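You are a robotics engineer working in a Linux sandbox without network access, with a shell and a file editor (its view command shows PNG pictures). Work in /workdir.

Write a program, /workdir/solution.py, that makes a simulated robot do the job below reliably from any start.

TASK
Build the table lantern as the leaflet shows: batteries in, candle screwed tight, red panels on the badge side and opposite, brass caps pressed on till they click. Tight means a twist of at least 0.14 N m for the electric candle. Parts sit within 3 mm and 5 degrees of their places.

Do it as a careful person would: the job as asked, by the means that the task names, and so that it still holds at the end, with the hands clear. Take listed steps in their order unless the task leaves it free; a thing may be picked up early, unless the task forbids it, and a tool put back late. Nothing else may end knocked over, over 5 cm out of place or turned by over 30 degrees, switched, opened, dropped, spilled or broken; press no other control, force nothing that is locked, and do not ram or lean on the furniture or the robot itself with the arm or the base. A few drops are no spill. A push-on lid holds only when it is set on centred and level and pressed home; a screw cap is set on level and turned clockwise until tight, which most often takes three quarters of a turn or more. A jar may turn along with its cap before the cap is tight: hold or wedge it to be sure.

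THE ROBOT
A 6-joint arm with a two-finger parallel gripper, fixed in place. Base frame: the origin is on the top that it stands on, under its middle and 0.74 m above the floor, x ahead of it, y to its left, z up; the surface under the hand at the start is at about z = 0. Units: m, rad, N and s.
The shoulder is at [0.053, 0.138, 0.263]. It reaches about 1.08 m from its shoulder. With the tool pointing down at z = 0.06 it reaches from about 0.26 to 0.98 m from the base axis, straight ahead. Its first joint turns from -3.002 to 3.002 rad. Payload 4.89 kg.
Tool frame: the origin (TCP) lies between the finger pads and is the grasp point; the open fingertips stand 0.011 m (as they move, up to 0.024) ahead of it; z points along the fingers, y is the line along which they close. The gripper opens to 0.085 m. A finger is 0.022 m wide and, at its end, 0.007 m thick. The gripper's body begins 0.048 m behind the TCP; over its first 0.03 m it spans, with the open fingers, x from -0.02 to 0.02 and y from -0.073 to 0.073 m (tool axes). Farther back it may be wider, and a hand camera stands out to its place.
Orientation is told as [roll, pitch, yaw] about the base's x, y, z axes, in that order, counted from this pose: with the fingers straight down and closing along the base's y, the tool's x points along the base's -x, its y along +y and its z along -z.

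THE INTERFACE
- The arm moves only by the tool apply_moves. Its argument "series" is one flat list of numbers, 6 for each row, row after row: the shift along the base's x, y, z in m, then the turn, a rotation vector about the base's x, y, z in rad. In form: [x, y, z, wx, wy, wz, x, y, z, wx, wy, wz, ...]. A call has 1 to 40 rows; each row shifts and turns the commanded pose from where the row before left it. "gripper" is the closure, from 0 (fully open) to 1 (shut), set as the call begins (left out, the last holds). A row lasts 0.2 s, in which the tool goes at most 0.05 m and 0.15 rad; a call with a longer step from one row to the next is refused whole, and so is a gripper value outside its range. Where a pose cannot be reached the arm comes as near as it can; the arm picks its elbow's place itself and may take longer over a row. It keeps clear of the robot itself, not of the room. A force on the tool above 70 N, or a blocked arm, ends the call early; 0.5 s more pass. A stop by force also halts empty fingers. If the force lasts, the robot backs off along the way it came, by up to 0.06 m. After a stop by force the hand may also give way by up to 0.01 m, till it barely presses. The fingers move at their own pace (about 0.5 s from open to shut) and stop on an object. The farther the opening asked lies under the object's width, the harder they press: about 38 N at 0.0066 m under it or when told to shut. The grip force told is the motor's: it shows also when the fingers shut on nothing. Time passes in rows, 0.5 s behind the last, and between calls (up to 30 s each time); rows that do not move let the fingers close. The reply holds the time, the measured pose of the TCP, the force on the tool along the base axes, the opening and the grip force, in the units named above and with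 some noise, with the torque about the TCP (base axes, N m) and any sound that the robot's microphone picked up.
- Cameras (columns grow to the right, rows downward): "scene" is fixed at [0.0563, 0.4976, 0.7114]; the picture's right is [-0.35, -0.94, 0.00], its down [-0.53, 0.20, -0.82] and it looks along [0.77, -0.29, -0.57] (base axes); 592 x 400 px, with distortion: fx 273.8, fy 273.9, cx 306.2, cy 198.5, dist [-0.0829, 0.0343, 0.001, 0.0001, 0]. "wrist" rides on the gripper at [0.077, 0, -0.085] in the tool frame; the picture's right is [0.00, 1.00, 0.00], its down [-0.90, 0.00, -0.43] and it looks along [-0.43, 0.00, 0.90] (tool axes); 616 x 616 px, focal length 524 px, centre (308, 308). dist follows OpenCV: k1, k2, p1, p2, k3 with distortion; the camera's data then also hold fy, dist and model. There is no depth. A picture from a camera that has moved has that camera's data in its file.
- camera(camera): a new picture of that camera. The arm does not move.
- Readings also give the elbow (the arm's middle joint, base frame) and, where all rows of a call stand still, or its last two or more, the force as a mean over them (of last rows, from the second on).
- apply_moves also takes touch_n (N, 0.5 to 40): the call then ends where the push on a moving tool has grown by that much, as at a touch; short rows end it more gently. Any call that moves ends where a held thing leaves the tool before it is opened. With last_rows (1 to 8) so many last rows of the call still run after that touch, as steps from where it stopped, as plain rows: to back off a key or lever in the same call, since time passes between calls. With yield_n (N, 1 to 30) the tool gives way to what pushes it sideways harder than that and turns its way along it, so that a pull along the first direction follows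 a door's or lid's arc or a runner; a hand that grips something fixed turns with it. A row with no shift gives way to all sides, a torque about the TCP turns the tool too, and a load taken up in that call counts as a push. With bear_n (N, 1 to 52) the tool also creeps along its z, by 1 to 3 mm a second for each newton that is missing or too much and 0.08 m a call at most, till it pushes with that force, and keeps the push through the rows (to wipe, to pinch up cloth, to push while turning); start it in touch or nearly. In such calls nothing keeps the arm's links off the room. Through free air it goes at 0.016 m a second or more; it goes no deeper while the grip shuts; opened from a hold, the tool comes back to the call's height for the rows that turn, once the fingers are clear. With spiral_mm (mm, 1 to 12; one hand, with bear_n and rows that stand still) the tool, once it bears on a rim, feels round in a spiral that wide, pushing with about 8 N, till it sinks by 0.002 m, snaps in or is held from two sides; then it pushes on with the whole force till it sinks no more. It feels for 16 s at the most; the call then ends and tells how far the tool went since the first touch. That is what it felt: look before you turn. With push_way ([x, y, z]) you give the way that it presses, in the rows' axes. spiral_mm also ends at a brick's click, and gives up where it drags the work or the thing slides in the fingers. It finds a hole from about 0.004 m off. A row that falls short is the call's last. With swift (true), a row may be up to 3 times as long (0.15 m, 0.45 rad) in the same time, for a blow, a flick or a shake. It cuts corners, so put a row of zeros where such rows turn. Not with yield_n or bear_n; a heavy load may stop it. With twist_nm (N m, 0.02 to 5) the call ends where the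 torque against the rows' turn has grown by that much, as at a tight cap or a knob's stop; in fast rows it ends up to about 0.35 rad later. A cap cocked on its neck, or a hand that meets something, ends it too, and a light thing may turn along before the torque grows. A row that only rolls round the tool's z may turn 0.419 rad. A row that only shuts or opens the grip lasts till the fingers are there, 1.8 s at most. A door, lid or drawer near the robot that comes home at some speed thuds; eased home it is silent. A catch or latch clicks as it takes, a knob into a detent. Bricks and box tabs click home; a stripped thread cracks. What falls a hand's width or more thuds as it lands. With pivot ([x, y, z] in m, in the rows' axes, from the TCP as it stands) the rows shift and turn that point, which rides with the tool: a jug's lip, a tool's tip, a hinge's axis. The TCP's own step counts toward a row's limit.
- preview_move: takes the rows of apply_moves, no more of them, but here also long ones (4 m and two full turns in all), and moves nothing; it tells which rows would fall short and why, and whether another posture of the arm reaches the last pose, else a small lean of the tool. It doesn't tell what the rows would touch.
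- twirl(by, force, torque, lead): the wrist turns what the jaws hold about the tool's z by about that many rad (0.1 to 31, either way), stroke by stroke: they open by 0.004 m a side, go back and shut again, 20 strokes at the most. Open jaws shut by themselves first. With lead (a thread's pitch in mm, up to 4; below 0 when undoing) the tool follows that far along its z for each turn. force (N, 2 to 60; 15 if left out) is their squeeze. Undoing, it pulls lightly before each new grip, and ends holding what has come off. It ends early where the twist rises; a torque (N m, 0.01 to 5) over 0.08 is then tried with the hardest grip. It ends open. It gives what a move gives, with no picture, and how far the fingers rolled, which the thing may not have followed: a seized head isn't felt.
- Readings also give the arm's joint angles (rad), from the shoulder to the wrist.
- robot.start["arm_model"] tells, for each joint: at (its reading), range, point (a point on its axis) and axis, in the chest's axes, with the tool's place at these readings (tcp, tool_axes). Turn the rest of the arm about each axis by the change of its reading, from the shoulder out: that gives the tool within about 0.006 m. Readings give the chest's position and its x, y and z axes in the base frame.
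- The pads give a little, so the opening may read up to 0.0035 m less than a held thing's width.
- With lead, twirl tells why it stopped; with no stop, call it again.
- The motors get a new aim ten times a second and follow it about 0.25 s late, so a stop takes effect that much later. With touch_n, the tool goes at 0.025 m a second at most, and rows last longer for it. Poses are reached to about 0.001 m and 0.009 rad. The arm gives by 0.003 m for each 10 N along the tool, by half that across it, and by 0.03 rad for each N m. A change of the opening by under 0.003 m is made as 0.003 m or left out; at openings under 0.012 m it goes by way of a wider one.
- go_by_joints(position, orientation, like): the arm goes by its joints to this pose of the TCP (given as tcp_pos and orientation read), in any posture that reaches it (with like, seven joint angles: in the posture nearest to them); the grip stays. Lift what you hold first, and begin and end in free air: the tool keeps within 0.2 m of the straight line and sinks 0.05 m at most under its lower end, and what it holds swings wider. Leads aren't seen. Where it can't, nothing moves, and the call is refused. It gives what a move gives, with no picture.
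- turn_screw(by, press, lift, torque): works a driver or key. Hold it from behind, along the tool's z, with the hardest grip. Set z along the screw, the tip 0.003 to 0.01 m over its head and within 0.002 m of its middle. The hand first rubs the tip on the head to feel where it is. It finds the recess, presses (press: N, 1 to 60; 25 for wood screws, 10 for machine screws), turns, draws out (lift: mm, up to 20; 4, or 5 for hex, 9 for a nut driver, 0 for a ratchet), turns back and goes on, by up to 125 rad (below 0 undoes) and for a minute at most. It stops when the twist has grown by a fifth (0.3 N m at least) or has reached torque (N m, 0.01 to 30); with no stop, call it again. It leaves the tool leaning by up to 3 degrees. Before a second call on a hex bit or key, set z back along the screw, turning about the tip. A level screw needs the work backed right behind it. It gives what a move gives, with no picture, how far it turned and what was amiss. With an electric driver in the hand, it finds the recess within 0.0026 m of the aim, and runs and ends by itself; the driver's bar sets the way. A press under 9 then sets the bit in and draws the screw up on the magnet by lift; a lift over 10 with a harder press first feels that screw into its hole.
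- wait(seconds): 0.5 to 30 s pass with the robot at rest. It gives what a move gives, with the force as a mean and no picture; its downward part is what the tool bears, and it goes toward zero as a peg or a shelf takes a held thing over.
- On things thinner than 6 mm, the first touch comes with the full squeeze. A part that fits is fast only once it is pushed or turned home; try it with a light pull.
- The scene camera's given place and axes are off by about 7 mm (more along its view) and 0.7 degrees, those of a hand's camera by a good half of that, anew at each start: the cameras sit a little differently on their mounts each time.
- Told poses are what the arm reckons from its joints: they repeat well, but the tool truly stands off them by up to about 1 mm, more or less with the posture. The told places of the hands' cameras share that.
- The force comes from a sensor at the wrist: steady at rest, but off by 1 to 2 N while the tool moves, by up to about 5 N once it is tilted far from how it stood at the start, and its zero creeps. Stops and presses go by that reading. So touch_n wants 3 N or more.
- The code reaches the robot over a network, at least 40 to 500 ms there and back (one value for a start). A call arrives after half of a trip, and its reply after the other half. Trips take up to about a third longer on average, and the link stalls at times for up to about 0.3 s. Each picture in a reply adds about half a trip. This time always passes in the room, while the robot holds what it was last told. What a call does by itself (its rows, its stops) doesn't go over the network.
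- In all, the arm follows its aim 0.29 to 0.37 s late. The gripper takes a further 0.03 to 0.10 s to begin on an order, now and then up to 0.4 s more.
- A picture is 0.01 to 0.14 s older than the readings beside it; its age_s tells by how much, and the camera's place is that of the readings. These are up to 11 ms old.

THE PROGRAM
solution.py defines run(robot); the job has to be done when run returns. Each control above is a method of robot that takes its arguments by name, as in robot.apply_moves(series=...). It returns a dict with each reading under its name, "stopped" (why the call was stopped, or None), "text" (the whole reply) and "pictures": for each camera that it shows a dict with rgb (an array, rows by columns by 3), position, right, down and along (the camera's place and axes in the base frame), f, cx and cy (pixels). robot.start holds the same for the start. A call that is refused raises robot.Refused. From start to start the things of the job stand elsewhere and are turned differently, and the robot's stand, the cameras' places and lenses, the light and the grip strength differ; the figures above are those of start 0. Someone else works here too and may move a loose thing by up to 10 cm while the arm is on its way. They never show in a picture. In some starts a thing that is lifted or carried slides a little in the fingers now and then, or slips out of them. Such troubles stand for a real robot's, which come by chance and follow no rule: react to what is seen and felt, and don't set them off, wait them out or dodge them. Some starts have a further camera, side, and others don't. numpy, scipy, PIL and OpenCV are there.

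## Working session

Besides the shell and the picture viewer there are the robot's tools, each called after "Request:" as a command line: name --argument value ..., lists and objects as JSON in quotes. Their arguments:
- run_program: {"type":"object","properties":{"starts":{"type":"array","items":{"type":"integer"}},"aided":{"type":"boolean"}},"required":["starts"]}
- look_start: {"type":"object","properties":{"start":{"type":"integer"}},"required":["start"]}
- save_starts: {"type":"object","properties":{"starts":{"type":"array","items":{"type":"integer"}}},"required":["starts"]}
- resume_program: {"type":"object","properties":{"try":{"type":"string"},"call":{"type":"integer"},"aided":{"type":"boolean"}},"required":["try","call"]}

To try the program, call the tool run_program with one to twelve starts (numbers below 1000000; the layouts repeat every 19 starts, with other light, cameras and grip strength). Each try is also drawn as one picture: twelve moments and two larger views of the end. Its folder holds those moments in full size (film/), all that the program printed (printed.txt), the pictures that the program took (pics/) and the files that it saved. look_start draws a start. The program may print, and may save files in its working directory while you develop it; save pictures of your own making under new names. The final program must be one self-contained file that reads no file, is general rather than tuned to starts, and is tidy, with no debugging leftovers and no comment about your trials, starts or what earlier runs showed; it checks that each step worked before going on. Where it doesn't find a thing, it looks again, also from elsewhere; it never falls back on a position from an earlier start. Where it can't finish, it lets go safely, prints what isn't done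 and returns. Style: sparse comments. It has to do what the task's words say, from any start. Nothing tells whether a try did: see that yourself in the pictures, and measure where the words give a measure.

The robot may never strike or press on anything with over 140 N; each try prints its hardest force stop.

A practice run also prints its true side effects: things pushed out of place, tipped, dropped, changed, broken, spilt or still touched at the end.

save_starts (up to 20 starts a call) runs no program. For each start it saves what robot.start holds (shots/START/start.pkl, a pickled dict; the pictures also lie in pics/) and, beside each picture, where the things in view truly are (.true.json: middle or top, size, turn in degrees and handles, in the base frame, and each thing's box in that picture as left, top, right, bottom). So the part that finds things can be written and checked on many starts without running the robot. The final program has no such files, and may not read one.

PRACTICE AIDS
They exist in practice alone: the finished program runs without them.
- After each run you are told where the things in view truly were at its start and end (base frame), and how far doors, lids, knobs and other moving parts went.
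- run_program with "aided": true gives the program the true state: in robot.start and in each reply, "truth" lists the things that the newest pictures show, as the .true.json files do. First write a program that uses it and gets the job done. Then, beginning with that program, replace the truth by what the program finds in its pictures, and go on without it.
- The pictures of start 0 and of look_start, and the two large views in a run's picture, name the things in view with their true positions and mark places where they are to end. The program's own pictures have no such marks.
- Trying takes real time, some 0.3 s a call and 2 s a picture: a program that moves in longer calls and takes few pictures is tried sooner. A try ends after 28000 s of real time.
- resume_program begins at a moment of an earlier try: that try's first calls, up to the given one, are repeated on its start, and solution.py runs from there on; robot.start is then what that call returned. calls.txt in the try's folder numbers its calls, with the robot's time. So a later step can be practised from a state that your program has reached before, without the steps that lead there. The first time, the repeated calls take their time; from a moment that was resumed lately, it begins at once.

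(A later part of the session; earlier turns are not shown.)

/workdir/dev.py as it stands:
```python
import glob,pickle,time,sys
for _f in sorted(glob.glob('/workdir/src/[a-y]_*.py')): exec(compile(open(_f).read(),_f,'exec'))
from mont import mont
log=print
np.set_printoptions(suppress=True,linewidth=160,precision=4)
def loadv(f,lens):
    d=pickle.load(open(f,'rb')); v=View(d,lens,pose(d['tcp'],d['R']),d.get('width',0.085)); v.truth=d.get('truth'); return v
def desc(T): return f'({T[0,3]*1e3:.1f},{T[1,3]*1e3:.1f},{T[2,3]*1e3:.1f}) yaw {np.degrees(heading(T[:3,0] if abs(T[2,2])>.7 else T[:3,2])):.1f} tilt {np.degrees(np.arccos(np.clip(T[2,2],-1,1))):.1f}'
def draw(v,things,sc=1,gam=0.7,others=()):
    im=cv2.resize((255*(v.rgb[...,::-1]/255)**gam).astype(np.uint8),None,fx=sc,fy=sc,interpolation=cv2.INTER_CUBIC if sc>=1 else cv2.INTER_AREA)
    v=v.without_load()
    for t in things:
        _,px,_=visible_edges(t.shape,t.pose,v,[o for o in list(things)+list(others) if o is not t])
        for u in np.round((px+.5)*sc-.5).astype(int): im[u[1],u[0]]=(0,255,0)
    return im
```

```bash
cd /workdir && cat src/g_grips.py src/h_seats.py src/i_finder.py
```

```text
# ---------------------------------------------------------------- choosing grips

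ROUND = ("battery", "candle", "cap")
WIDTHS = {"battery": 14, "candle": 48, "cap": 18, "post": 18, "panel": 5, "strip": 5, "frame": 14, "base": 39, "leaflet": 3}
STANDOFF, RETREAT = 0.065, 0.05


class Grip:
    """The tool's pose in a part's frame, with the fingertips so many mm past a point of the part."""

    def __init__(self, point, frame, tilt, width, depth, cost):
        axes = rot(frame) @ rot(EY * tilt) @ DOWN
        self.width, self.cost = width * MM, cost
        self.tool = pose(np.array(point) * MM + axes[:, 2] * (depth * MM - fingertip(self.width)), axes)


def both_ways(*values):
    return [s * v for v in values for s in (1, -1)]


def low_depth(tilt, radius):
    """How far slanted fingertips can go past the axis of a lying part before they meet the table."""
    return (radius - 1.3 - 11 * abs(np.cos(tilt))) / abs(np.sin(tilt))


def grips(thing):
    kind, width, none = thing.kind, WIDTHS[thing.kind], np.zeros(3)
    tilts, slants = [0] + both_ways(0.2, 0.4, 0.6, 0.85), both_ways(0.8, 1.0, 1.2, 1.4, PI / 2, 1.9, 2.3)
    quarters = np.arange(4)[:, None] * PI / 2 * EZ
    if kind == "battery" and thing.upright:
        found = [Grip(41 * EZ, none, t, width, 12 - 8 * abs(t), abs(t)) for t in tilts]
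    elif kind == "battery":
        found = [Grip(40 * EZ, none, t, width, low_depth(t, 7), abs(t - 0.9) / 2) for t in slants[2:]]
    elif kind == "candle" and thing.upright:
        found = [Grip(52 * EZ, none, t, width, 16, abs(t)) for t in tilts]
    elif kind == "candle":
        found = [Grip(44 * EZ, none, t, width, depth, abs(t - 0.7) / 3 + (14 - depth) / 20)
                 for t in both_ways(0.6) + slants for depth in (14, 4)]
    elif kind == "cap" and thing.upright:
        found = [Grip((2 + 11 * abs(np.sin(t))) * EZ, none, t, width, 0, abs(t)) for t in tilts]
    elif kind == "cap":
        found = [Grip((5.5 + 4.5 * abs(t) if abs(t) < 1.6 else 6) * EZ, none, t, width, low_depth(t, 9),
                      abs(abs(t) - 1.25) + 0.4 * (t < 0)) for t in slants]
    elif kind == "post" and thing.upright:
        found = [Grip(150 * EZ, q, t, width, 19, abs(t)) for q in quarters for t in tilts]
    elif kind == "post":
        found = [Grip(120 * EZ, q, t, width, low_depth(t, 9), abs(t - 0.9) / 2) for q in quarters for t in slants]
    elif kind == "base":
        found = [Grip(45 * EZ, k * PI / 4 * EZ, t, width, 7 - 10 * abs(t), abs(t)) for k in range(8) for t in tilts[:5]]
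    elif kind == "leaflet":
        found = [Grip((aside, 149, 264), rotvec(rot(-EX * PI / 6) @ rot(q)), t, width, 22, abs(t) + abs(aside) / 100)
                 for q in quarters[::2] for t in tilts[:5] for aside in (0, -60, 60)]
    else:
        height, depth = {"panel": (102, 10), "strip": (30, 8), "frame": (45, 14)}[kind]
        found = [Grip((aside, 0, height), q, t, width, depth, abs(t) + abs(aside) / 40)
                 for q in quarters[::2] for t in tilts for aside in (0, -18, 18)]
    return sorted(found, key=lambda grip: grip.cost)


def rough_grips(thing):
    """Grips askew on a lying cap, which are good enough to fetch it out of a corner."""
    if thing.kind != "cap" or thing.upright:
        return []
    found = [Grip(9 * EZ, EX * yaw, t, 8.9 + 12.2 * abs(np.sin(yaw)) + 8.9 * np.cos(yaw), low_depth(t, 9), 2 + abs(np.cos(t)))
             for yaw in [PI / 2] + both_ways(1.15, 0.75, 0.35) for t in both_ways(0.8, 1.0, 1.2, PI / 2, 1.9, 2.1, 2.3)]
    return sorted(found, key=lambda grip: grip.cost)


def likes(kind, T):
    """The poses in which a part looks and fits as in this one."""
    if kind in ROUND and abs(T[2, 2]) < 0.5:
        across = unit(np.cross(T[:3, 2], EZ))
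        T = pose(T[:3, 3], np.c_[np.cross(across, T[:3, 2]), across, T[:3, 2]])
        return [T @ turned(EZ, half + roll) for half in (0, PI) for roll in ((0, -0.3, 0.3) if kind == "candle" else (0,))]
    count = 24 if kind in ROUND else 1 if kind == "post" else 2
    return [T @ turned(EZ, 2 * PI * k / count) for k in range(count)]


def backed(T, distance):
    return shifted(T, -distance * T[:3, 2])


def awkwardness(space, T, *others):
    """Grows as the room between T and the other poses gets tight or the arm nears the ends of its reach."""
    gap = space.gap(T)
    for other in others:
        gap = min(gap, space.gap(T, other)) if gap > 0.0008 else gap
    if gap <= 0.0008:
        return np.inf
    q = joints_for(T)
    return 100 * max(0.006 - gap, 0) + np.maximum(0.25 - np.minimum(q - JOINT_LOW, JOINT_HIGH - q), 0).sum()


class Move:
    """A way to take a part: the grip, the part's pose as gripped and the opening to come with."""

    def __init__(self, cost, grip, start, opening):
        self.cost, self.grip, self.start, self.opening = cost, grip, start, opening


class Planner:
    """Chooses how to take a part so that it can also be put where it has to go."""

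    def __init__(self, part, others, floor):
        self.part, self.others, self.floor = part, others, floor
        self.grips, self.rough = grips(part), rough_grips(part)

    def taking(self, T, grip):
        """The move that takes the part at T with this grip, or None."""
        kind, best = self.part.kind, Move(np.inf, grip, T, OPEN)
        for spare in (0.016, 0.009):
            space = Space(self.others + [Thing(kind, T)], self.floor, grip.width + spare)
            for P in likes(kind, T) if kind in ROUND else [T]:
                tool = P @ grip.tool
                cost = grip.cost + awkwardness(space, tool, backed(tool, STANDOFF)) + abs(tool[2, 1])
                if cost < best.cost and joints_for(shifted(tool, 0.032 * EZ)) is not None:
                    best = Move(cost, grip, P, space.width)
                if best.cost < grip.cost + 0.06:
                    return best
        return best if best.cost < np.inf else None

    def can_take(self, more_grips=()):
        return any(self.taking(self.part.pose, grip) for grip in [*self.grips, *more_grips])

    def putting(self, goals, rise, grip_tool, width):
        """The cost of lowering the part by so much onto the best goal, that goal's index and the part's pose."""
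        space, best = Space(self.others, self.floor, width + 0.008), (np.inf, None, None)
        for k, goal in enumerate(goals):
            for P in likes(self.part.kind, goal):
                tool = P @ grip_tool
                cost = awkwardness(space, tool, shifted(tool, rise * EZ), backed(tool, RETREAT))
                if cost < best[0]:
                    best = (cost, k, P)
                if cost < 0.01:
                    return best
        return best

    def move(self, T, goals, rise, known=None, more_grips=()):
        """The best move from T to any of the goals, or None."""
        best, least, known = None, np.inf, {} if known is None else known
        for grip in [*self.grips, *more_grips]:
            move = self.taking(T, grip) if grip.cost + known.get(grip, 0) < least else None
            if move and move.cost < least:
                if grip not in known:
                    known[grip] = self.putting(goals, rise, grip.tool, grip.width)[0]
                move.cost += known[grip]
                if move.cost < least:
                    best, least = move, move.cost
        return best

    def free_spots(self):
        """Roomy spots on the part of the table that the things stand on, the best first."""
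        corners = np.concatenate([carry(t.pose, t.shape.cloud) for t in self.others])[:, :2]
        hull = cv2.convexHull(corners.astype(np.float32))
        grid = np.mgrid[WORK_AREA[0][0]:WORK_AREA[1][0]:0.02, WORK_AREA[0][1]:WORK_AREA[1][1]:0.02].reshape(2, -1).T
        spots = np.array([(*p, self.floor) for p in grid if cv2.pointPolygonTest(hull, tuple(p), True) > 0.02])
        low, high = (np.min([t.shape.distance(carry(inverse(t.pose), spots + h * EZ)) for t in self.others], axis=0)
                     for h in (0.01, 0.2))
        merit = 2 * np.minimum(low, 0.07) + np.minimum(high, 0.18) - 0.3 * np.abs(np.hypot(*spots[:, :2].T) - 0.68)
        chosen = []
        for k in np.argsort(-merit):
            if low[k] > self.part.shape.radius + 0.012 and all(np.linalg.norm(spots[k] - s) > 0.09 for s in chosen):
                chosen.append(spots[k])
        return chosen[:5]

    def laid_at(self, spot, rest):
        """The part's poses if it rested in this way at that spot."""
        middle = carry(rest, np.mean(self.part.shape.bounds, axis=0))
        return [level(*spot, yaw) @ pose(-middle * (1, 1, 0)) @ rest for yaw in np.arange(12) * PI / 6]

    def resting_places(self):
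        return [T for spot in self.free_spots() for rest in RESTS[self.part.kind] for T in self.laid_at(spot, rest)]

    def detour(self, goals, rise, coming=()):
        """A place from which the part can go to a goal once the coming things stand, and the move to that place."""
        known, later = {}, Planner(self.part, [*self.others, *coming], self.floor)
        if self.part.racked or not self.can_take(self.rough):
            return None, None
        rest = min(RESTS[self.part.kind], key=lambda T: abs(T[2, 2] - self.part.pose[2, 2]))
        for spot in later.free_spots():
            onward = [later.move(T, goals, rise, known) for T in self.laid_at(spot, rest)]
            for second in sorted(filter(None, onward), key=lambda move: move.cost):
                first = self.move(self.part.pose, [second.start], 0.03, more_grips=self.rough)
                if first:
                    return second.start, first
        return None, None

    def can_deliver(self, goals, rise):
        return bool(self.move(self.part.pose, goals, rise) or self.detour(goals, rise)[1])

    def slide(self, T):
        """The move that slides the part over the table to this pose, or None."""
        for grip in self.grips:
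            space, ends = Space(self.others, self.floor, grip.width + 0.024), (self.part.pose @ grip.tool, T @ grip.tool)
            if space.gap(backed(ends[0], STANDOFF), *ends, backed(ends[1], RETREAT)) > 0.004:
                return Move(grip.cost, grip, self.part.pose, space.width)
        return None

    def leaflet_aside(self, leaflet, goals, rise):
        """The nearest place for the leaflet at which it no longer bars the way, or None."""
        part, rest = self.part, [t for t in self.others if t is not leaflet]
        without = Planner(part, rest, self.floor)
        if not without.can_deliver(goals, rise):
            return None
        tools = [m.start @ m.grip.tool for m in (without.taking(part.pose, grip) for grip in self.grips + self.rough) if m][:12]
        steps = itertools.product(np.arange(-7, 8) * 0.03, np.arange(-5, 3) * 0.02, np.arange(-3, 4) * 0.13)
        for T in slides(leaflet, steps, rest + [part]):
            moved = [Thing("leaflet", T)]
            if (max(map(Space(moved, self.floor - 1).gap, tools)) > 0.015
                    and Planner(leaflet, rest + [part], self.floor).slide(T)
                    and Planner(part, rest + moved, self.floor).can_deliver(goals, rise)):
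                return T
        return None


def slides(thing, steps, others):
    """The poses, the nearest first, that a thing can slide to by these shifts and turns in its own frame."""
    points = np.concatenate([carry(t.pose, t.shape.cloud) for t in others])

    def room(T):
        return thing.shape.distance(carry(inverse(T), points)).min()

    need = min(room(thing.pose) - 0.001, 0.008)
    for x, y, yaw in sorted(steps, key=lambda s: np.linalg.norm(np.multiply(s, (1, 1, 0.5 * thing.shape.radius)))):
        T = thing.pose @ level(x, y, 0, yaw)
        if all(room(S) > need for S in between(thing.pose, T, 4)[::-1]):
            yield T


# ---------------------------------------------------------------- the lantern

class Seat:
    """A part's place in the base's frame."""

    def __init__(self, kind, place, red=False):
        self.kind, self.pose, self.red = kind, place, red


def side(k, z):
    """The middle of a side of the lantern; side 0 has the badge."""
    return turned(EZ, k * PI / 2) @ pose((0, -0.058, z))


# in the leaflet's order
SEATS = ([Seat("battery", pose((0.00835 * a, 0, 0.035))) for a in (-1, 1)]
         + [Seat("candle", pose(0.042 * EZ))]
         + [Seat("post", level(0.058 * a, 0.058 * b, 0.014, k * PI / 2)) for k, (a, b) in enumerate(CORNERS)]
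         + [Seat("panel", side(k, 0.035), red=k % 2 == 0) for k in range(4)]
         + [Seat("strip", side(k, 0.147)) for k in range(4)]
         + [Seat("frame", pose(0.185 * EZ))]
         + [Seat("cap", pose((0.058 * a, 0.058 * b, 0.1975))) for a, b in CORNERS])
NEEDED = collections.Counter(seat.kind for seat in SEATS)
# how far over its seat a part enters it, and how far over it the part is clear of the lantern
ENTRY = {"battery": 0.020, "candle": 0.013, "post": 0.021, "panel": 0.150, "strip": 0.038, "frame": 0.023, "cap": 0.0105}
CLEAR = {**ENTRY, "candle": 0.044, "panel": 0.173, "strip": 0.061}
HEADROOM = 0.025
THREAD_PITCH, TIGHT = 0.0032, 0.2
PATIENCE = 20


def lantern(T, *kinds):
    return [Thing(seat.kind, T @ seat.pose) for seat in SEATS if seat.kind in kinds]


def roomy_place(base, others, floor):
    """The nearest pose of the base at which the arm reaches all round the lantern and no part is shut in."""
    def suits(T):
        for part in others:
            if part.kind in ("battery", "candle", "panel", "strip") and np.linalg.norm(part.centre - T[:3, 3]) < 0.25:
                walls = [Thing("base", T)] if part.kind in ROUND else lantern(T, "post", "panel")
                if not Planner(part, walls, floor).can_take():
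                    return False
        for panel in lantern(T, "panel"):
            planner = Planner(panel, [], floor)
            if all(planner.putting([panel.pose], 0.2, grip.tool, grip.width)[0] == np.inf for grip in planner.grips[:10]):
                return False
        return True

    marks = np.arange(-5, 6) * 0.015
    places = slides(base, itertools.product(marks, marks, np.arange(-2, 3) * 0.2), others)
    return next(filter(suits, places), base.pose)


# ---------------------------------------------------------------- keeping track of things

class Finder(Worker):
    def __init__(self, robot):
        super().__init__(robot)
        self.base, self.base_moved, self.base_checked = None, False, False
        self.last_seen, self.surveys = {}, 0

    @property
    def seated(self):
        return [t for t in self.scene.things if t.seat]

    def fresh_survey(self):
        self.surveys += 1
        return self.survey((0.0, 0.15, -0.15)[(self.surveys - 1) % 3])

    def take_stock(self):
        views = self.fresh_survey()
        plan = Plan(views, *WORK_AREA)
        self.base = self.scene.find_base(plan)
        if self.base is None:
            raise Trouble("the lantern's base is not to be seen")
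        self.find_large_things(plan)
        views += self.calibrate(views)
        plan = Plan(views, *WORK_AREA)
        self.find_large_things(plan)
        for kind in ("frame", "holder"):
            self.scene.add_found(kind, self.scene.find_flat(kind, plan), 1)
        for kind in ("candle", "battery", "cap"):
            self.scene.add_found(kind, self.scene.find_round(kind, views), NEEDED[kind])
        log('\n' + '\n'.join('  ' + t.kind + ' ' + desc(t.pose) for t in self.scene.things))  # DEV
        turned_right = facing_badge(self.base.pose, views, self.scene.but(self.base))
        if turned_right is None or not all(self.scene.all(kind) for kind in RACKS):
            raise Trouble("the badge or a rack is not to be seen")
        self.base.pose, self.base_moved = turned_right, False
        for panel in self.scene.all("panel"):
            self.read_colour(panel, views)

    def find_large_things(self, plan):
        scene = self.scene
        scene.things, scene.z = [self.base], self.base.pose[2, 3]
        scene.add_found("leaflet", scene.find_flat("leaflet", plan), 1)
        for kind in RACKS:
            scene.find_rack(kind, plan)

    def calibrate(self, views):
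        """Learns the table's height and colour and the camera's mounting from views round the base."""
        base, others, close = self.base, self.scene.but(self.base), []
        top = carry(base.pose, base.shape.edges[::8, 0])
        for _ in range(4):
            close.append(self.look(top, 0.27, close, [base]))
        for reach in (0.012, 0.003):
            base.pose = fit(base.shape, base.pose, views + close, (0.01, 0.01, 0.01, 0, 0, 0.1), others,
                            reach=reach, lens=self.lens).pose
        for view in close:
            self.see_lantern(view)
        base.pose[2, 3] = self.scene.z = self.feel_height() - 0.035
        for reach in (0.005, 0.002):
            base.pose = fit(base.shape, base.pose, views + close, (0.01, 0.01, 0, 0.002, 0.002, 0.1), others,
                            reach=reach, lens=self.lens).pose
        log('felt base', desc(base.pose), self.lens.error[:3, 3] * 1e3, rotvec(self.lens.error[:3, :3]) * 1e3)  # DEV
        base.pose = level(*base.pose[:3, 3], heading(base.pose[:3, 0]))
        turn = np.linspace(0, 4 * PI, 120)
        ring = carry(base.pose, np.c_[np.cos(turn), np.sin(turn), 0 * turn] * np.linspace(0.12, 0.14, 120)[:, None])
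        tints = tint_at(ring, views + close, self.scene.things)
        warmth = tints[:, 0] - tints[:, 2]
        self.lens.cast = self.lens.cast + np.median(tints[warmth < np.percentile(warmth, 60)], axis=0)
        return close

    def feel_height(self):
        """Touches the base's top with the shut fingers and returns its height."""
        self.arm.grip(0)
        spots = [carry(self.base.pose, (0.033 * a, 0.033 * b, 0.035)) for a, b in CORNERS]
        poses = [pose(spot + (fingertip(0) + 0.012) * EZ, rot(EZ * yaw) @ DOWN)
                 for spot in spots for yaw in np.arange(8) * PI / 4]
        above = max(poses, key=self.space(self.base).gap)
        self.go(shifted(above, 0.04 * EZ))
        self.see_lantern(self.snap())
        touched = self.arm.through((above, 0.005), (shifted(above, -0.025 * EZ), 0.001), touch_n=4)
        height = self.arm.tool[2, 3] - fingertip(0)
        self.arm.fly(straight(self.arm.aim, shifted(above, 0.05 * EZ)))
        if not touched or abs(height - spots[0][2]) > 0.008:
            raise Trouble("the base is not where it was seen")
        return height

    def read_colour(self, panel, views):
        others, closer = self.scene.things, []
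        while abs(share := redness(panel, views + closer, others)) < 0.08:
            if len(closer) == 4:
                self.forget(panel)
                raise Trouble("the colour of a panel is not to be seen")
            closer.append(self.look(panel.centre[None], 0.3, closer, [panel]))
        panel.red = bool(share > 0)

    def lantern_shape(self):
        back = inverse(self.base.pose)
        return Assembly([(t.shape, back @ t.pose) for t in [self.base] + self.seated])

    def move_lantern(self, T):
        change = level(*T[:2, 3], self.scene.z, heading(T[:3, 0])) @ inverse(self.base.pose)
        for thing in [self.base] + self.seated:
            thing.pose = change @ thing.pose

    def see_lantern(self, view):
        """The base's pose as this view shows it. A poor view will do only after a check from elsewhere."""
        found = fit(self.lantern_shape(), self.base.pose, [view], (0.002, 0.002, 0.0002, 0, 0, 0.01),
                    self.scene.but(self.base, *self.seated), reach=0.003)
        log('  lantern', diff(inverse(self.base.pose) @ found.pose), found.score, found.count)  # DEV
        if found.score > 0.38 and found.count > 60:
            return found.pose
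        if self.base_checked:
            return self.base.pose
        self.base_moved = True
        raise Trouble("the lantern does not show where it was")

    def find_lantern(self):
        base, views = self.base, []
        shape, others = self.lantern_shape(), self.scene.but(base, self.held, *self.seated)
        for _ in range(4):
            views.append(self.look(base.pose[None, :3, 3] + 0.1 * EZ, 0.38, views, [base] + self.seated))
            plan, fits = Plan(views, base.pose[:2, 3] - 0.3, base.pose[:2, 3] + 0.3), []
            for T in plan.matches(shape, level(0, 0, self.scene.z), PI / 2, 4) + [base.pose]:
                nearest = min((T @ turned(EZ, k * PI / 2) for k in range(4)), key=lambda P: apart(P, base.pose)[1])
                badged = facing_badge(nearest, views, others)
                fits.append(fit(shape, nearest if badged is None else badged, views, ON_TABLE, others, reach=0.006))
            best = max(fits, key=lambda f: f.score * (f.count > 100))
            log('find lantern', desc(best.pose), best.score, best.count)  # DEV
            if best.score > 0.42 and len(views) > 1:
                self.move_lantern(best.pose)
                self.base_moved, self.base_checked = False, True
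                return
        raise Trouble("the lantern is not to be seen")

    def forget(self, thing):
        self.last_seen[thing.kind] = np.r_[thing.centre[:2], self.scene.z]
        self.scene.things.remove(thing)

    def restock(self, kind):
        """Looks for a missing thing: round the spot where it was last, then all over the table."""
        spot, views = self.last_seen.pop(kind, None), []
        if spot is not None:
            around = spot + 0.06 * np.array([(a, b, 0.2) for a, b in CORNERS + ((0, 0),)])
            for _ in range(4):
                views.append(self.look(around, 0.3 + 1.2 * SHAPES[kind].radius, views))
                if len(views) > 1 and self.search(kind, views):
                    return
        if not self.search(kind, views + self.fresh_survey()):
            raise Trouble(f"a {kind} is not to be found")

    def search(self, kind, views):
        scene = self.scene
        fits = scene.find_round(kind, views) if kind in ROUND else scene.find_flat(kind, Plan(views, *WORK_AREA))
        log('search', kind, [(desc(f.pose), round(f.score, 2)) for f in fits[:4]])  # DEV
        added = []
        for part in scene.empty_slots(kind):
            found = fit_racked(part, views, scene.things)
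            log('  slot', found.score, found.count)  # DEV
            if found.score > 0.5 and found.count > 40 and len(scene.all(kind)) < NEEDED[kind]:
                added.append(Thing(kind, found.pose))
                scene.things.append(added[-1])
        added += scene.add_found(kind, fits, NEEDED.get(kind, 1))
        for panel in added if kind == "panel" else ():
            self.read_colour(panel, views)
        return added

    def confirm(self, part, view):
        """Corrects the pose of a part that is about to be taken."""
        before, rest = part.pose, Scene(self.scene.but(part), self.scene.z)
        if part.racked:
            found = fit(part.shape, before, [view], (0.001, 0.001, 0.0003, 0.01, 0.003, 0.01), rest.things, before, 0.002)
        else:
            turn = 0 if part.kind in ROUND and part.upright else 0.1
            found = fit(part.shape, before, [view], (0.004, 0.004, 0, 0, 0, turn), rest.things)
        log('  confirm', diff(inverse(before) @ found.pose), found.score, found.count)  # DEV
        for rival in rest.find_round(part.kind, [view]) if part.kind in ROUND else ():
            other = Thing(part.kind, rival.pose)
            if rival.score > found.score + 0.1 and np.linalg.norm(other.centre - part.centre) < 0.04 and rest.room_for(other):
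                log('  rival', desc(rival.pose), rival.score)  # DEV
                found = rival
        if found.score < 0.45:
            self.forget(part)
            raise Trouble(f"the {part.kind} is not where it was")
        part.pose = found.pose
        if np.any(np.greater(apart(before, part.pose), (0.007, 0.3))):
            raise Trouble(f"the {part.kind} has shifted")
```

```bash
cd /workdir && cat src/j_handler.py src/k_job.py; cat harness.py full.py build.py ed.py wk.py lg.sh raw.sh
```

```text
# ---------------------------------------------------------------- handling things

class Handler(Finder):
    def __init__(self, robot):
        super().__init__(robot)
        self.held_width = 0.0

    def planner(self, part):
        return Planner(part, self.scene.but(part), self.scene.z)

    def close_on(self, tool, width):
        """Goes in from the standoff and shuts the fingers. Backs out again unless they meet that width."""
        arm, opening = self.arm, self.arm.width
        arm.through((backed(tool, STANDOFF - 0.01), 0.005), (backed(tool, 0.004), 0.005), (tool, 0.002), touch_n=6)
        if apart(arm.tool, tool)[0] < 0.003:
            arm.grip(0)
            log('  gripped', arm.width, diff(inverse(tool) @ arm.tool), arm.force, arm.reading['grasp_force'])  # DEV
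            if abs(arm.width - width) < min(0.005, 0.5 * width):
                return True
            arm.grip(opening)
        arm.line(backed(tool, STANDOFF), 0.01)
        return False

    def take(self, part, move):
        arm, grip = self.arm, move.grip
        log('TAKE', part.kind, desc(part.pose), move.cost, joints_for(move.start @ grip.tool))  # DEV
        part.pose = move.start
        arm.grip(move.opening)
        self.go(backed(part.pose @ grip.tool, STANDOFF))
        self.confirm(part, self.snap())
        if self.space(part).gap(part.pose @ grip.tool) < -0.001:
            raise Trouble(f"no room for the fingers at the {part.kind}")
        if not self.close_on(part.pose @ grip.tool, grip.width):
            self.forget(part)
            raise Trouble(f"the fingers missed the {part.kind}")
        error = inverse(arm.tool) @ part.pose @ grip.tool
        self.held, self.held_width = part, arm.width
        self.hold = pose(error[:3, 3] * (1, 0, 1), rot(rotvec(error[:3, :3]) * EY)) @ inverse(grip.tool)
        arm.shift(0.03 * (part.pose[:3, 2] if part.racked else EZ), 0.005)
        self.check_grip()

    def check_grip(self):
        if self.held and self.arm.width < 0.5 * self.held_width:
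            part, self.held = self.held, None
            part.pose = self.arm.tool @ self.hold
            self.forget(part)
            raise Trouble(f"the {part.kind} slipped out of the fingers")

    def see_hold(self, view):
        """Corrects how the part sits in the fingers, also where it has slid between them."""
        part, tool, others = self.held, view.tool, self.scene.but(self.held)
        pads = backed(tool, 0.01 - fingertip(self.held_width))
        found = fit(part.shape, part.pose, [view], (0.001, 0.0005, 0.0003, 0.004, 0.02, 0.004), others, pads, 0.002)
        swung = [pads @ turned(EY, a) @ inverse(pads) @ part.pose for a in np.linspace(-0.3, 0.3, 31)]
        slid = max((fit(part.shape, T, [view], (0.001, 0.0005, 0.001, 0.004, 0.02, 0.004), others, pads, 0.002)
                    for T in likeliest(part.shape, swung, [view], others, 0.012, 0.001, [EZ])[:4]),
                   key=lambda f: f.score)
        log('  hold', diff(inverse(pads) @ found.pose @ inverse(part.pose) @ pads), found.score, found.count, '| slid', diff(inverse(pads) @ slid.pose @ inverse(part.pose) @ pads), slid.score, slid.count)  # DEV
        if slid.score > found.score + 0.1:
            found = slid
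        if found.score > 0.4:
            part.pose, self.hold = found.pose, inverse(tool) @ found.pose

    def release(self):
        arm = self.arm
        self.held, self.base_checked = None, False
        arm.grip(self.held_width + 0.008)
        arm.fly(straight(arm.aim, backed(arm.tool, RETREAT), 0.02))

    def over(self, goal, height):
        """The tool's pose with the held part this far over the goal."""
        return shifted(goal, height * EZ) @ inverse(self.hold)

    def height_over(self, goal):
        return (self.arm.tool @ self.hold - goal)[2, 3]

    def enter(self, goal, entry, feel_round):
        """Lowers the held part past the rim of its seat. Returns whether it went in."""
        arm = self.arm
        arm.through((self.over(goal, self.height_over(goal) - 0.002), 0.002),
                    (self.over(goal, entry - 0.012), 0.002), touch_n=10)
        log('  enter', diff(inverse(goal) @ arm.tool @ self.hold), arm.force)  # DEV
        if feel_round and self.height_over(goal) > entry - 0.0025:
            self.check_grip()
            arm.follow([arm.aim] * 2, bear_n=10, spiral_mm=3, push_way=[0.0, 0.0, -1.0])
            log('  spiral', diff(inverse(goal) @ arm.tool @ self.hold), arm.force)  # DEV
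        return self.height_over(goal) < entry - 0.0025

    def push(self, target, limit, arrived):
        """Bears down by steps, steering against the arm's sideways give, until arrived() or the force limit."""
        arm, idle = self.arm, self.arm.force[2]
        for _ in range(80):
            if arrived() or arm.force[2] - idle > limit:
                break
            if arm.shift(np.r_[0.6 * (target - arm.tool)[:2, 3], -0.0025]):
                break
            log('    push', (arm.tool - target)[:3, 3] * 1e3, arm.force)  # DEV
        done = arrived()
        arm.line(arm.tool, 0.005)
        return done

    def aim_at(self, place, height):
        """Hovers over a place on the lantern until a picture agrees, and returns that place as seen."""
        for _ in range(3):
            self.arm.line(self.over(self.base.pose @ place, height), 0.005, touch_n=6)
            self.check_grip()
            view = self.snap()
            self.see_hold(view.without_load())
            seen = self.see_lantern(view)
            self.move_lantern(seen)
            if np.all(np.less(apart(self.held.pose, shifted(seen @ place, height * EZ)), (0.004, 0.04))):
                break
        return seen @ place

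    def insert(self, seats):
        """Puts the held part into one of these seats, or down again if this grip won't do."""
        arm, part = self.arm, self.held
        entry, clear = ENTRY[part.kind], CLEAR[part.kind]
        _, k, goal = self.planner(part).putting([self.base.pose @ seat.pose for seat in seats], clear + HEADROOM,
                                                inverse(self.hold), self.held_width)
        if goal is None or abs(self.hold[1, 2]) > 0.1:
            self.set_down()
            raise Trouble(f"the {part.kind} has to be taken anew")
        place = inverse(self.base.pose) @ goal
        log('PUT', SEATS.index(seats[k]), joints_for(self.over(goal, 0)))  # DEV
        self.go(self.over(goal, clear + HEADROOM))
        for attempt in range(3):
            goal = self.aim_at(place, (clear if attempt == 0 and part.kind != "candle" else entry) + 0.006)
            if self.enter(goal, entry, attempt > 0):
                break
        else:
            arm.line(self.over(goal, clear + HEADROOM), 0.005)
            raise Trouble(f"the {part.kind} does not go into its seat")
        if part.kind != "battery" and self.height_over(goal) > 0.003:
            arm.through((self.over(goal, 0.002), 0.005), (self.over(goal, -0.008), 0.002), touch_n=10)
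            log('  home', diff(inverse(goal) @ arm.tool @ self.hold), arm.force)  # DEV
        if self.height_over(goal) > 0.003:
            self.push(self.over(goal, 0), 30 if part.kind == "battery" else 12, lambda: self.height_over(goal) < 0.001)
        part.seat, part.pose = seats[k], self.base.pose @ place
        part.secured = part.kind not in ROUND and abs(self.height_over(goal)) < 0.0015
        self.release()

    def set_down(self, place=None):
        """Lays the held part at this place, or else back in its rack or on a free spot."""
        part, planner = self.held, self.planner(self.held)
        slots = [slot.pose for slot in Scene(planner.others).empty_slots(part.kind)]
        places = [place] if place is not None else slots + planner.resting_places()
        _, k, goal = planner.putting(places, 0.03, inverse(self.hold), self.held_width)
        if goal is None:
            raise Trouble(f"nowhere to put the {part.kind} down")
        log('DOWN', desc(goal))  # DEV
        self.go(self.over(goal, 0.03))
        self.check_grip()
        if place is None and k < len(slots):
            self.enter(goal, SHAPES[part.kind + " rack"].bounds[1][2] + self.scene.z - goal[2, 3], True)
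        self.arm.through((self.over(goal, min(0.005, self.height_over(goal))), 0.005), (self.over(goal, -0.002), 0.001), touch_n=4)
        part.pose = goal
        self.release()

    def press(self, part):
        """Pushes a seated part home with the shut fingers."""
        arm = self.arm
        arm.grip(0)
        ridge = np.linspace(-0.015, 0.015, 31) if part.kind in ("panel", "strip", "frame") else np.zeros(1)
        top = carry(part.seat.pose, ridge[:, None] * EX + part.shape.bounds[1][2] * EZ)
        spot, space = carry(self.base.pose, top.mean(0)), self.space(part)
        for lean in (0, 0.12, 0.24, 0.36):
            axes = rot(EZ * bearing(spot)) @ rot(-EY * lean)
            poses = [backed(pose(spot - 0.009 * EZ, axes @ rot(EZ * yaw) @ DOWN), fingertip(0) + 0.009)
                     for yaw in np.arange(12) * PI / 6]
            costs = [awkwardness(space, T, shifted(T, HEADROOM * EZ)) + 0.05 * apart(T, arm.aim)[1] for T in poses]
            if min(costs) < np.inf:
                break
        else:
            raise Trouble(f"no way to press on the {part.kind}")
        touching = inverse(self.base.pose) @ poses[np.argmin(costs)]
        self.go(shifted(self.base.pose @ touching, HEADROOM * EZ))
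        self.move_lantern(self.see_lantern(self.snap()))
        touching = self.base.pose @ touching

        def proud():
            near = carry(inverse(arm.tool) @ self.base.pose, top)
            return near[np.all(np.abs(near[:, :2]) < (0.011, 0.007), axis=1), 2].min(initial=1) - fingertip(0)

        def home():
            return "snap" in arm.reading["text"] or "click" in arm.reading["text"] if part.kind == "cap" else proud() < 0.001

        arm.through((shifted(touching, 0.015 * EZ), 0.004), (shifted(touching, -0.008 * EZ), 0.0015), touch_n=4)
        log('PRESS', part.kind, lean, proud() * 1e3)  # DEV
        present = proud() > -0.004
        done = present and (home() or self.push(touching, 50 if part.kind in ROUND else 12, home) or proud() < 0.0008)
        log('  pressed', done, proud() * 1e3)  # DEV
        arm.fly(straight(arm.aim, shifted(touching, HEADROOM * EZ), 0.01))
        if not present:
            self.forget(part)
        if not done:
            raise Trouble(f"the {part.kind} is not home")

    def screw(self, candle):
        """Turns the candle clockwise, stroke by stroke, until it holds the twist. Returns how far it went."""
        arm, grip, opening = self.arm, grips(candle)[0], 0.064
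        arm.grip(opening)

        def stroke():
            space, spot = self.space(candle), carry(candle.pose, grip.tool[:3, 3])
            poses = [pose(spot, rot(-EZ * a) @ DOWN) for a in np.arange(52) * PI / 13]
            runs = [list(run) for free, run in itertools.groupby(poses, lambda T: space.gap(T) > 0.004) if free]
            if not runs or max(map(len, runs)) < 3:
                raise Trouble("no room to turn the candle")
            return max(runs, key=len)

        self.go(backed(stroke()[0], STANDOFF))
        self.move_lantern(self.see_lantern(self.snap()))
        way, total, twist = stroke(), 0.0, 0.0
        idle = arm.twist
        if not self.close_on(way[0], grip.width):
            self.forget(candle)
            raise Trouble("the candle is not on its socket")
        while True:
            start = arm.reading["joint angles"][-1]
            sinking = [shifted(T, -THREAD_PITCH * k / 26 * EZ) for k, T in enumerate(way)]
            if arm.follow(sinking[1:], twist_nm=0.1):
                while twist < TIGHT and joints_for(way[-1])[5] - arm.reading["joint angles"][-1] > 0.07:
                    arm.follow([arm.aim @ turned(EZ, 0.06)])
                    twist = arm.twist - idle
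                    log('  twist', total + arm.reading["joint angles"][-1] - start, twist)  # DEV
            total += arm.reading["joint angles"][-1] - start
            log('SCREW', total, arm.twist - idle, arm.force)  # DEV
            arm.grip(opening)
            if twist >= TIGHT or total > 8 * PI:
                break
            way = [shifted(T, (sinking[-1] - way[-1])[:3, 3]) for T in way]
            arm.fly(way[::-1])
            idle = arm.twist
            arm.grip(0)
        arm.fly(straight(arm.aim, backed(arm.aim, STANDOFF), 0.02))
        candle.pose = self.base.pose @ pose(0.0355 * EZ)
        if twist < TIGHT:
            raise Trouble("the candle does not tighten")

    def slide(self, thing, T):
        """Draws the base or the leaflet over the table to this pose."""
        arm, move = self.arm, self.planner(thing).slide(T)
        if move is None:
            raise Trouble(f"no way to move the {thing.kind}")
        log('SLIDE', thing.kind, desc(thing.pose), desc(T))  # DEV
        arm.grip(move.opening)
        self.go(backed(thing.pose @ move.grip.tool, STANDOFF))
        if thing is self.base:
            self.move_lantern(self.see_lantern(self.snap()))
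        if not self.close_on(thing.pose @ move.grip.tool, move.grip.width):
            if thing is not self.base:
                self.forget(thing)
            raise Trouble(f"the fingers missed the {thing.kind}")
        hold = inverse(arm.tool) @ thing.pose
        stopped = arm.line(T @ inverse(thing.pose) @ arm.aim, 0.004, touch_n=25 if thing is self.base else 8)
        reached = arm.tool @ hold
        thing.pose = level(*reached[:2, 3], self.scene.z, heading(reached[:3, 0]))
        log('  slid', desc(thing.pose), arm.force)  # DEV
        arm.grip(move.opening)
        arm.fly(straight(arm.aim, backed(arm.tool, RETREAT), 0.02))
        if stopped:
            raise Trouble(f"the {thing.kind} met something")

    def get_clear(self):
        """Backs the hand out of a tight spot after a step has failed."""
        arm, space = self.arm, self.space()
        if space.gap(arm.tool) < 0.003 or np.linalg.norm(arm.force) > 10:
            ways = [shifted(arm.tool, 0.04 * EZ)] + ([] if self.held else [backed(arm.tool, 0.04)])
            arm.line(max(ways, key=space.gap), 0.005, touch_n=20)


# ---------------------------------------------------------------- the job

class Builder(Handler):
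    def __init__(self, robot):
        super().__init__(robot)
        self.chores = [self.take_stock, self.place_base, self.clear_caps]
        self.leaflet_home = None

    def free_seats(self, part=None):
        """The seats that are still empty, or those of them that suit a part, the farthest first."""
        taken = [t.seat for t in self.seated]
        free = [seat for seat in SEATS if seat not in taken]
        if part is None:
            return free
        return sorted((seat for seat in free if (seat.kind, seat.red) == (part.kind, part.red)),
                      key=lambda seat: -np.hypot(*(self.base.pose @ seat.pose)[:2, 3]))

    def goals(self, part):
        return [self.base.pose @ seat.pose for seat in self.free_seats(part)], CLEAR[part.kind] + HEADROOM

    def place_base(self):
        T = roomy_place(self.base, self.scene.but(self.base), self.scene.z)
        if max(apart(T, self.base.pose)) > 0.005:
            self.slide(self.base, T)
            self.base_moved = True

    def clear_caps(self):
        """Moves away caps that the finished lantern would shut in."""
        walls = lantern(self.base.pose, "post", "panel", "strip", "frame")
        staying = [t for t in self.scene.things if t.kind not in NEEDED] + walls
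        for cap in self.scene.all("cap"):
            if not Planner(cap, staying, self.scene.z).can_take():
                place, move = self.planner(cap).detour(*self.goals(cap), walls)
                if move:
                    self.take(cap, move)
                    self.set_down(place)

    def fetch(self, kind):
        """Takes a part of this kind, or else brings one nearer to being taken."""
        parts = sorted((t for t in self.scene.all(kind) if not t.seat), key=lambda t: -np.hypot(*t.pose[:2, 3]))
        for part in parts:
            move = self.planner(part).move(part.pose, *self.goals(part))
            if move:
                return self.take(part, move)
        for part in parts:
            place, move = self.planner(part).detour(*self.goals(part))
            if move:
                self.take(part, move)
                return self.set_down(place)
        for part, leaflet in itertools.product(parts, self.scene.all("leaflet")):
            T = self.planner(part).leaflet_aside(leaflet, *self.goals(part))
            if T is not None:
                self.leaflet_home = leaflet.pose if self.leaflet_home is None else self.leaflet_home
                return self.slide(leaflet, T)
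        raise Trouble(f"no {kind} can be reached")

    def secure(self, part):
        """Screws or presses a seated part home."""
        if part.kind == "candle":
            self.screw(part)
        else:
            self.press(part)
        part.secured = True

    def step(self):
        """Does the next thing that the job needs. Returns False once nothing is left."""
        loose = [t for t in self.seated if not t.secured]
        kind = next((seat.kind for seat in self.free_seats()), None)
        if self.base_moved and self.take_stock not in self.chores:
            self.find_lantern()
        elif self.held and self.held.kind == kind:
            self.insert(self.free_seats(self.held))
        elif self.held:
            self.set_down()
        elif self.last_seen:
            self.restock(next(iter(self.last_seen)))
        elif self.chores:
            self.chores[0]()
            self.chores.pop(0)
        elif loose:
            self.secure(loose[0])
        elif self.leaflet_home is not None and kind in ("frame", None):
            self.slide(self.scene.all("leaflet")[0], self.leaflet_home)
            self.leaflet_home = None
        elif kind is None:
            return False
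        elif len(self.scene.all(kind)) < NEEDED[kind]:
            self.restock(kind)
        else:
            self.fetch(kind)
        return True

    def attempt(self, action):
        """The action's result, or True after printing why it failed."""
        try:
            return action()
        except (Trouble, self.arm.robot.Refused) as trouble:
            print("setback:", trouble)
            log('SETBACK', trouble)  # DEV
            self.unsettled = True
            return True

    def build(self):
        done, fruitless, self.unsettled = 0, 0, False
        while fruitless < PATIENCE and self.attempt(self.step):
            if self.unsettled:
                self.attempt(self.check_grip)
                self.attempt(self.get_clear)
                self.unsettled = False
            count = sum(t.secured for t in self.seated)
            done, fruitless = max(done, count), 0 if count > done else fruitless + 1
            save(self)  # DEV

    def finish(self):
        if self.held:
            self.attempt(self.set_down)
        self.attempt(self.withdraw)
        home = [t.seat for t in self.seated if t.secured]
        missing = collections.Counter(seat.kind for seat in SEATS if seat not in home)
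        undone = [f"{count} x {kind} not fitted" for kind, count in missing.items()]
        undone += ["leaflet not put back"] * (self.leaflet_home is not None)
        print("not done: " + ", ".join(undone) if undone else "the lantern is built")


def run(robot):
    builder = Builder(robot)
    builder.build()
    builder.finish()
# ---- development harness
import pickle, time, base64, zlib, traceback
np.set_printoptions(suppress=True, linewidth=200, precision=2)
CALLS = [0]
VERBOSE = [False]
def desc(T): return f'({T[0,3]*1e3:.1f},{T[1,3]*1e3:.1f},{T[2,3]*1e3:.1f}) yaw {np.degrees(heading(T[:3,0] if abs(T[2,2])>.7 else T[:3,2])):.1f} tilt {np.degrees(np.arccos(np.clip(T[2,2],-1,1))):.1f}'
def diff(T): return 'd(%.1f,%.1f,%.1f)mm r(%.0f,%.0f,%.0f)' % (*T[:3,3]*1e3, *rotvec(T[:3,:3])*1e3)
T0 = time.time()
def log(*a): print(f'[{CALLS[0]} {time.time()-T0:.0f}s]', *[f'{x:.3g}' if isinstance(x, float) else x for x in a], file=LOG, flush=True)
LOG = open('log.txt', 'w')
RAW = open('raw.txt', 'w')
class Counted:
    def __init__(s, robot): s._r = robot; s.start = robot.start; s.Refused = robot.Refused; s.truth = None
    def __getattr__(s, name):
        def call(**k):
            r = getattr(s._r, name)(**k); CALLS[0] += 1
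            s.truth = r.get('truth', s.truth)
            if 'tcp_pos' in r:
                ser = np.array(k.get('series', [0]*6)).reshape(-1, 6)
                print(CALLS[0], name[:5], len(ser), ser.sum(0)*1e3, {a: b for a, b in k.items() if a != 'series'}, 't', r['time_s'], np.array(r['tcp_pos'])*1e3, r['orientation'], 'F', r['contact_force'], 'M', r['torque'], 'w', r['width'], r['grasp_force'], r['stopped'], '|', ' '.join(l for l in r['text'].split('\n') if not l.startswith(('time_s', 'tcp_pos', 'orientation', 'contact_force', 'torque', 'width', 'grasp_force', 'joint angles', 'elbow', 'chest'))), file=RAW, flush=True)
            return r
        return call
_snap = Worker.snap
def snap(self):
    v = _snap(self); v.call = CALLS[0]
    pickle.dump(dict(jpg=cv2.imencode('.jpg', v.rgb, [1, 98, cv2.IMWRITE_JPEG_SAMPLING_FACTOR, cv2.IMWRITE_JPEG_SAMPLING_FACTOR_444])[1], told=v.told, tool=v.tool, width=self.arm.width, f=v.focal, mid=v.middle, state=state(self), truth=self.arm.robot.truth), open('v%03d.pkl' % CALLS[0], 'wb'))
    return v
Worker.snap = snap
def state(w):
    th = w.scene.things
    L = lambda v: v.tolist() if isinstance(v, (np.ndarray, np.generic)) else SEATS.index(v) if isinstance(v, Seat) else v
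    return dict(err=w.lens.error.tolist(), cast=w.lens.cast.tolist(), z=float(w.scene.z), aim=w.arm.aim.tolist(), held=th.index(w.held) if w.held in th else None, hold=None if w.hold is None else w.hold.tolist(),
        things=[{k: L(v) for k, v in t.__dict__.items() if k != 'shape'} for t in th], extra={k: L(v) for k, v in w.__dict__.items() if isinstance(v, (bool, int, float, str, np.ndarray)) and k != 'hold'},
        chores=[c.__name__ for c in w.chores], last_seen={k: L(v) for k, v in w.last_seen.items()})
def save(w):
    pickle.dump(state(w), open('st%03d.pkl' % CALLS[0], 'wb'))
def restore(w, s):
    w.lens.error, w.lens.cast, w.scene.z, w.arm.aim = np.array(s['err']), np.array(s['cast'], np.float32), s['z'], np.array(s['aim'])
    w.scene.things = []; A = lambda d: {k: np.array(v) if isinstance(v, list) else v for k, v in d.items()}
    for d in s['things']:
        t = Thing(d['kind'], None); t.__dict__.update(A(d)); w.scene.things.append(t)
        if t.seat is not None: t.seat = SEATS[t.seat]
    w.base = (w.scene.all('base') or [None])[0]; w.held = None if s['held'] is None else w.scene.things[s['held']]; w.hold = None if s['hold'] is None else np.array(s['hold'])
    w.__dict__.update(A(s.get('extra', {}))); w.chores = [getattr(w, c) for c in s['chores']]; w.last_seen = A(s['last_seen'])
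def run(robot):
    w = Builder(Counted(robot))
    if STATE: restore(w, STATE)
    att = w.attempt; n = [0]
    def attempt(a):
        r = att(a); n[0] += w.unsettled and a == w.step
        if n[0] > 6: raise SystemError('dev stop')
        return r
    w.attempt = attempt
    try:
        w.build(); w.finish()
    except SystemError: pass
    except Exception:
        log(traceback.format_exc()); raise
    log('END', w.arm.reading['time_s'], time.process_time())
"""build.py [final | script.py [run_dir call]]"""
import glob,sys,pickle,re
s=''.join(open(f).read() for f in sorted(glob.glob('/workdir/src/[a-y]_*.py')))
a=sys.argv[1:]
if not a or a[0]=='final':
    s=''.join(l for l in s.splitlines(True) if not l.rstrip().endswith('# DEV'))
else:
    s+='\n\n'+open('/workdir/harness.py').read()
    if len(a)>1:
        d=glob.glob(f'/workdir/runs/{a[1]}*')[0]; n=int(a[2])
        f=glob.glob(f'{d}/st{n:03d}.pkl'); st=pickle.load(open(f[0],'rb')) if f else pickle.load(open(f'{d}/v{n:03d}.pkl','rb'))['state']
        s+=f'\nSTATE={st!r}\nCALLS[0]={n}\n'
    else: s+='\nSTATE=None\n'
    s+=open(a[0]).read()
open('/workdir/solution.py','w').write(s)
def edit(f,*pairs):
    f='/workdir/'+f; s=open(f).read()
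    for a,b in pairs:
        assert s.count(a)==1,(f,a,s.count(a))
        s=s.replace(a,b)
    open(f,'w').write(s)
def swap(f,start,end,new):
    f='/workdir/'+f; s=open(f).read(); a=s.index(start); b=s.index(end,a+1) if end else len(s)
    open(f,'w').write(s[:a]+new+s[b:])
from sv import *
import re
_h=open('harness.py').read()
exec(_h[_h.index('def restore'):]); exec(_h[_h.index('def diff'):_h.index('T0 =')])
class FakeRobot:
    class Refused(Exception): pass
def worker(run,n):
    d=glob.glob(f'/workdir/runs/{run}*')[0]; f=glob.glob(f'{d}/st{n:03d}.pkl')
    s=pickle.load(open(f[0],'rb')) if f else pickle.load(open(f'{d}/v{n:03d}.pkl','rb'))['state']
    l=[l for l in open(d+'/raw.txt') if int(l.split()[0])<=n][-1]
    A=np.array(s['aim']); r=FakeRobot(); r.start=dict(tcp_pos=A[:3,3],orientation=Rotation.from_matrix(A[:3,:3]@DOWN).as_euler('xyz'),width=float(re.search(r' w ([-\d.]+)',l)[1]),contact_force=[0,0,0])
    w=Builder(r); restore(w,s); return w
def nearest(w,T,width=None,k=3):
    sp=w.space(); b=body_balls(joints_for(T),width or sp.width,sp.load); out=[]
    for t in w.scene.but(w.held):
        g=t.shape.distance(carry(inverse(t.pose),b[:,:3]))-b[:,3]; i=g.argmin(); out.append((round(g[i]*1e3,1),t.kind,int(i-len(b)),b[i].round(3)))
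    return sorted(out,key=lambda o:o[0])[:k]
#!/bin/bash
# lg.sh run [grep]
cat runs/$1*/log.txt | grep -vE "^  [a-z]" | sed -E 's/^\[([0-9]+) [0-9]+s\] */\1 /; s/ +/ /g; s/\[ /[/g; s/ \]/]/g; s/mm r/r/g; s/-0([,)])/0\1/g; s/np.float64//g' | grep -E "${2:-.}"
#!/bin/bash
# raw.sh run from to
awk -v a=$2 -v b=$3 '$1>=a && $1<=b' runs/$1*/raw.txt | sed -E "s/joints allow a turn about the tool's z of: \[[^]]*\]//; s/ +/ /g; s/\[ /[/g; s/the force on the tool changed by as much as was asked; the commanded pose now lies on the row's line, as far along as the tool got/TOUCH/g; s/, /,/g; s/ None \|/|/; s/0\. 0\. 0\. *\]/]/; s/^([0-9]+) apply/\1/" | awk -F'|' '{ if (length($2)>12 && index($1, substr($2,3,30))>0) print $1; else print $0 }'
```

```bash
cd /workdir && cat hd.py sv.py t12.py t11.py; ls runs | tail -30; nproc
```

```text
from sv import *
import re,os
def holdset(pat=('022','024','025')):
    out=[]
    for p in pat:
        for d in sorted(glob.glob(f'runs/{p}*')):
            fresh=False
            for l in open(d+'/log.txt'):
                m=re.match(r'\[(\d+) \d+s\]\s+(\w+) (\w+)?',l)
                if not m: continue
                if m[2]=='TAKE': fresh=True; kind=m[3]
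                if m[2]=='hold' and fresh: out.append((kind,d[5:],int(m[1]))); fresh=False
    return out
if __name__=='__main__':
    S=holdset(); print(collections.Counter(k for k,_,_ in S)); print([f'{r}/{n}' for k,r,n in S if k=='candle'])
"""sv.py run call[:x0,y0,size] ... [-o overlay]"""
from dev import *
def loadview(run,n,lens=None):
    d=pickle.load(open(glob.glob(f'/workdir/runs/{run}*/v{int(n):03d}.pkl')[0],'rb')); s=d['state']
    if lens is None: lens=Lens(); lens.error=np.array(s['err']); lens.cast=np.array(s['cast'],np.float32)
    T=d['told']; v=View(dict(rgb=cv2.imdecode(d['jpg'],1),position=T[:3,3],right=T[:3,0],down=T[:3,1],along=T[:3,2],f=d['f'],cx=d['mid'][0]+.5,cy=d['mid'][1]+.5),lens,d['tool'],d['width'])
    v.things=[]; v.truth=d['truth']; v.state=s
    for k,x in enumerate(s['things']):
        t=Thing(x['kind'],None); t.__dict__.update({a:np.array(b) if isinstance(b,list) else b for a,b in x.items()}); v.things.append(t)
        if k==s['held']: t.pose=v.tool@np.array(s['hold']); v.held=t; v.load=[copy.copy(t)]
    return v
if __name__=='__main__':
    a=[x for x in sys.argv[2:] if x[0]!='-']; ims=[]; run=sys.argv[1]
    S=616 if len(a)<=2 else 420 if len(a)<=6 else 320
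    for x in a:
        if '/' in x: run,x=x.split('/')
        n,_,c=x.partition(':'); v=loadview(run,n)
        x0,y0,sz=map(int,c.split(',')) if c else (0,0,616); sc=S/sz
        im=draw(v,v.things if '-o' in sys.argv else [],sc)[int(y0*sc):int(y0*sc)+S,int(x0*sc):int(x0*sc)+S]
        im=cv2.resize(im,(S,S)); cv2.putText(im,n,(4,16),0,.6,(0,255,255),2); ims.append(im)
    mont(ims,'v/a.png',min(len(ims),2 if len(a)==4 else 3 if len(a)<=6 else 4),1)
from sv import *
import re,os
def confirms(d,kind):
    out=[]
    for l in open(d+'/log.txt'):
        m=re.match(r'\[(\d+) \d+s\]\s+(\w+) (\w+)?',l)
        if not m: continue
        if m[2]=='TAKE': k=m[3]
        if m[2]=='confirm' and k==kind: out.append(int(m[1]))
    return out
if __name__=='__main__':
  for d in sorted(glob.glob('runs/02[45]*')):
    cs=confirms(d,'post')
    if not cs: continue
    lens=loadview(d[5:],cs[0]).lens
    ns=[int(f[-7:-4]) for f in sorted(glob.glob(d+'/v0*.pkl'))][:14]
    vs=[loadview(d[5:],n,lens) for n in ns]
    row=[]
    for c in cs:
        v=loadview(d[5:],c); p=min((t for t in v.things if t.kind=='post'),key=lambda t:np.linalg.norm(t.centre-v.tool[:3,3]))
        th0=loadview(d[5:],cs[0]).things; o0=[t for t in th0 if np.linalg.norm(t.centre-p.centre)>0.005]
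        o=[t for t in v.things if t is not p]
        e1=[groove_evidence(p.pose@turned(EZ,k*PI/2),vs,o0) for k in range(4)]
        e2=[groove_evidence(p.pose@turned(EZ,k*PI/2),[v],o) for k in range(4)]
        row.append('%.2f/%.2f'%(e1[0]-max(e1[1:]),e2[0]-min(e2[1:])))
    print(d,cs,row)
from wk import *
def rawpose(l):
    m=re.search(r" t [\d.]+ \[([^\]]*)\] \[([^\]]*)\]",l); p=np.array(m[1].split(),float)/1e3; o=np.array(m[2].split(','),float)
    return pose(p,Rotation.from_euler('xyz',o).as_matrix()@DOWN)
if __name__=='__main__':
  for d in sorted(glob.glob('runs/025*')):
    L=open(d+'/raw.txt').readlines()
    sts=sorted(int(f[-7:-4]) for f in glob.glob(d+'/st*.pkl')+glob.glob(d+'/v*.pkl'))
    for i,l in enumerate(L):
        if 'leant' in l:
            n=int(l.split()[0]); w=worker(d[5:],max([s for s in sts if s<=n]+[min(s for s in sts if s>36)])); T=rawpose(l); q=joints_for(T)
            b=body_balls(q,.02,np.zeros((0,3)))[-50:]; lf=w.scene.all('leaflet')[0]; loc=carry(inverse(lf.pose),b[:,:3]); g=lf.shape.distance(loc)-b[:,3]
            s=''
            for name,a,c in (('up',3,16),('el',16,21),('fo',21,38)):
                j=a+g[a:c].argmin(); s+=f' {name}{j-a} {g[j]*1e3:.0f} {(loc[j]*1e3).round()}'
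            print(d[-2:],n,l.split()[2],re.search(r'the (\w+)[ a-z]* leant.*?(\d+) N',l).groups(),q[:3].round(2),s)
006_start32
006_start35
007_start22
008_start22
009_start22
010_start22
011_start22
012_start22
013_start22
014_start4
015_start22
016_start22
017_start22
018_start22
019_start22
020_start22
021_start22
022_start22
023_start22
024_start20
024_start21
024_start23
025_start38
025_start39
025_start40
025_start42
025_start43
025_start44
025_start45
025_start46
2
```

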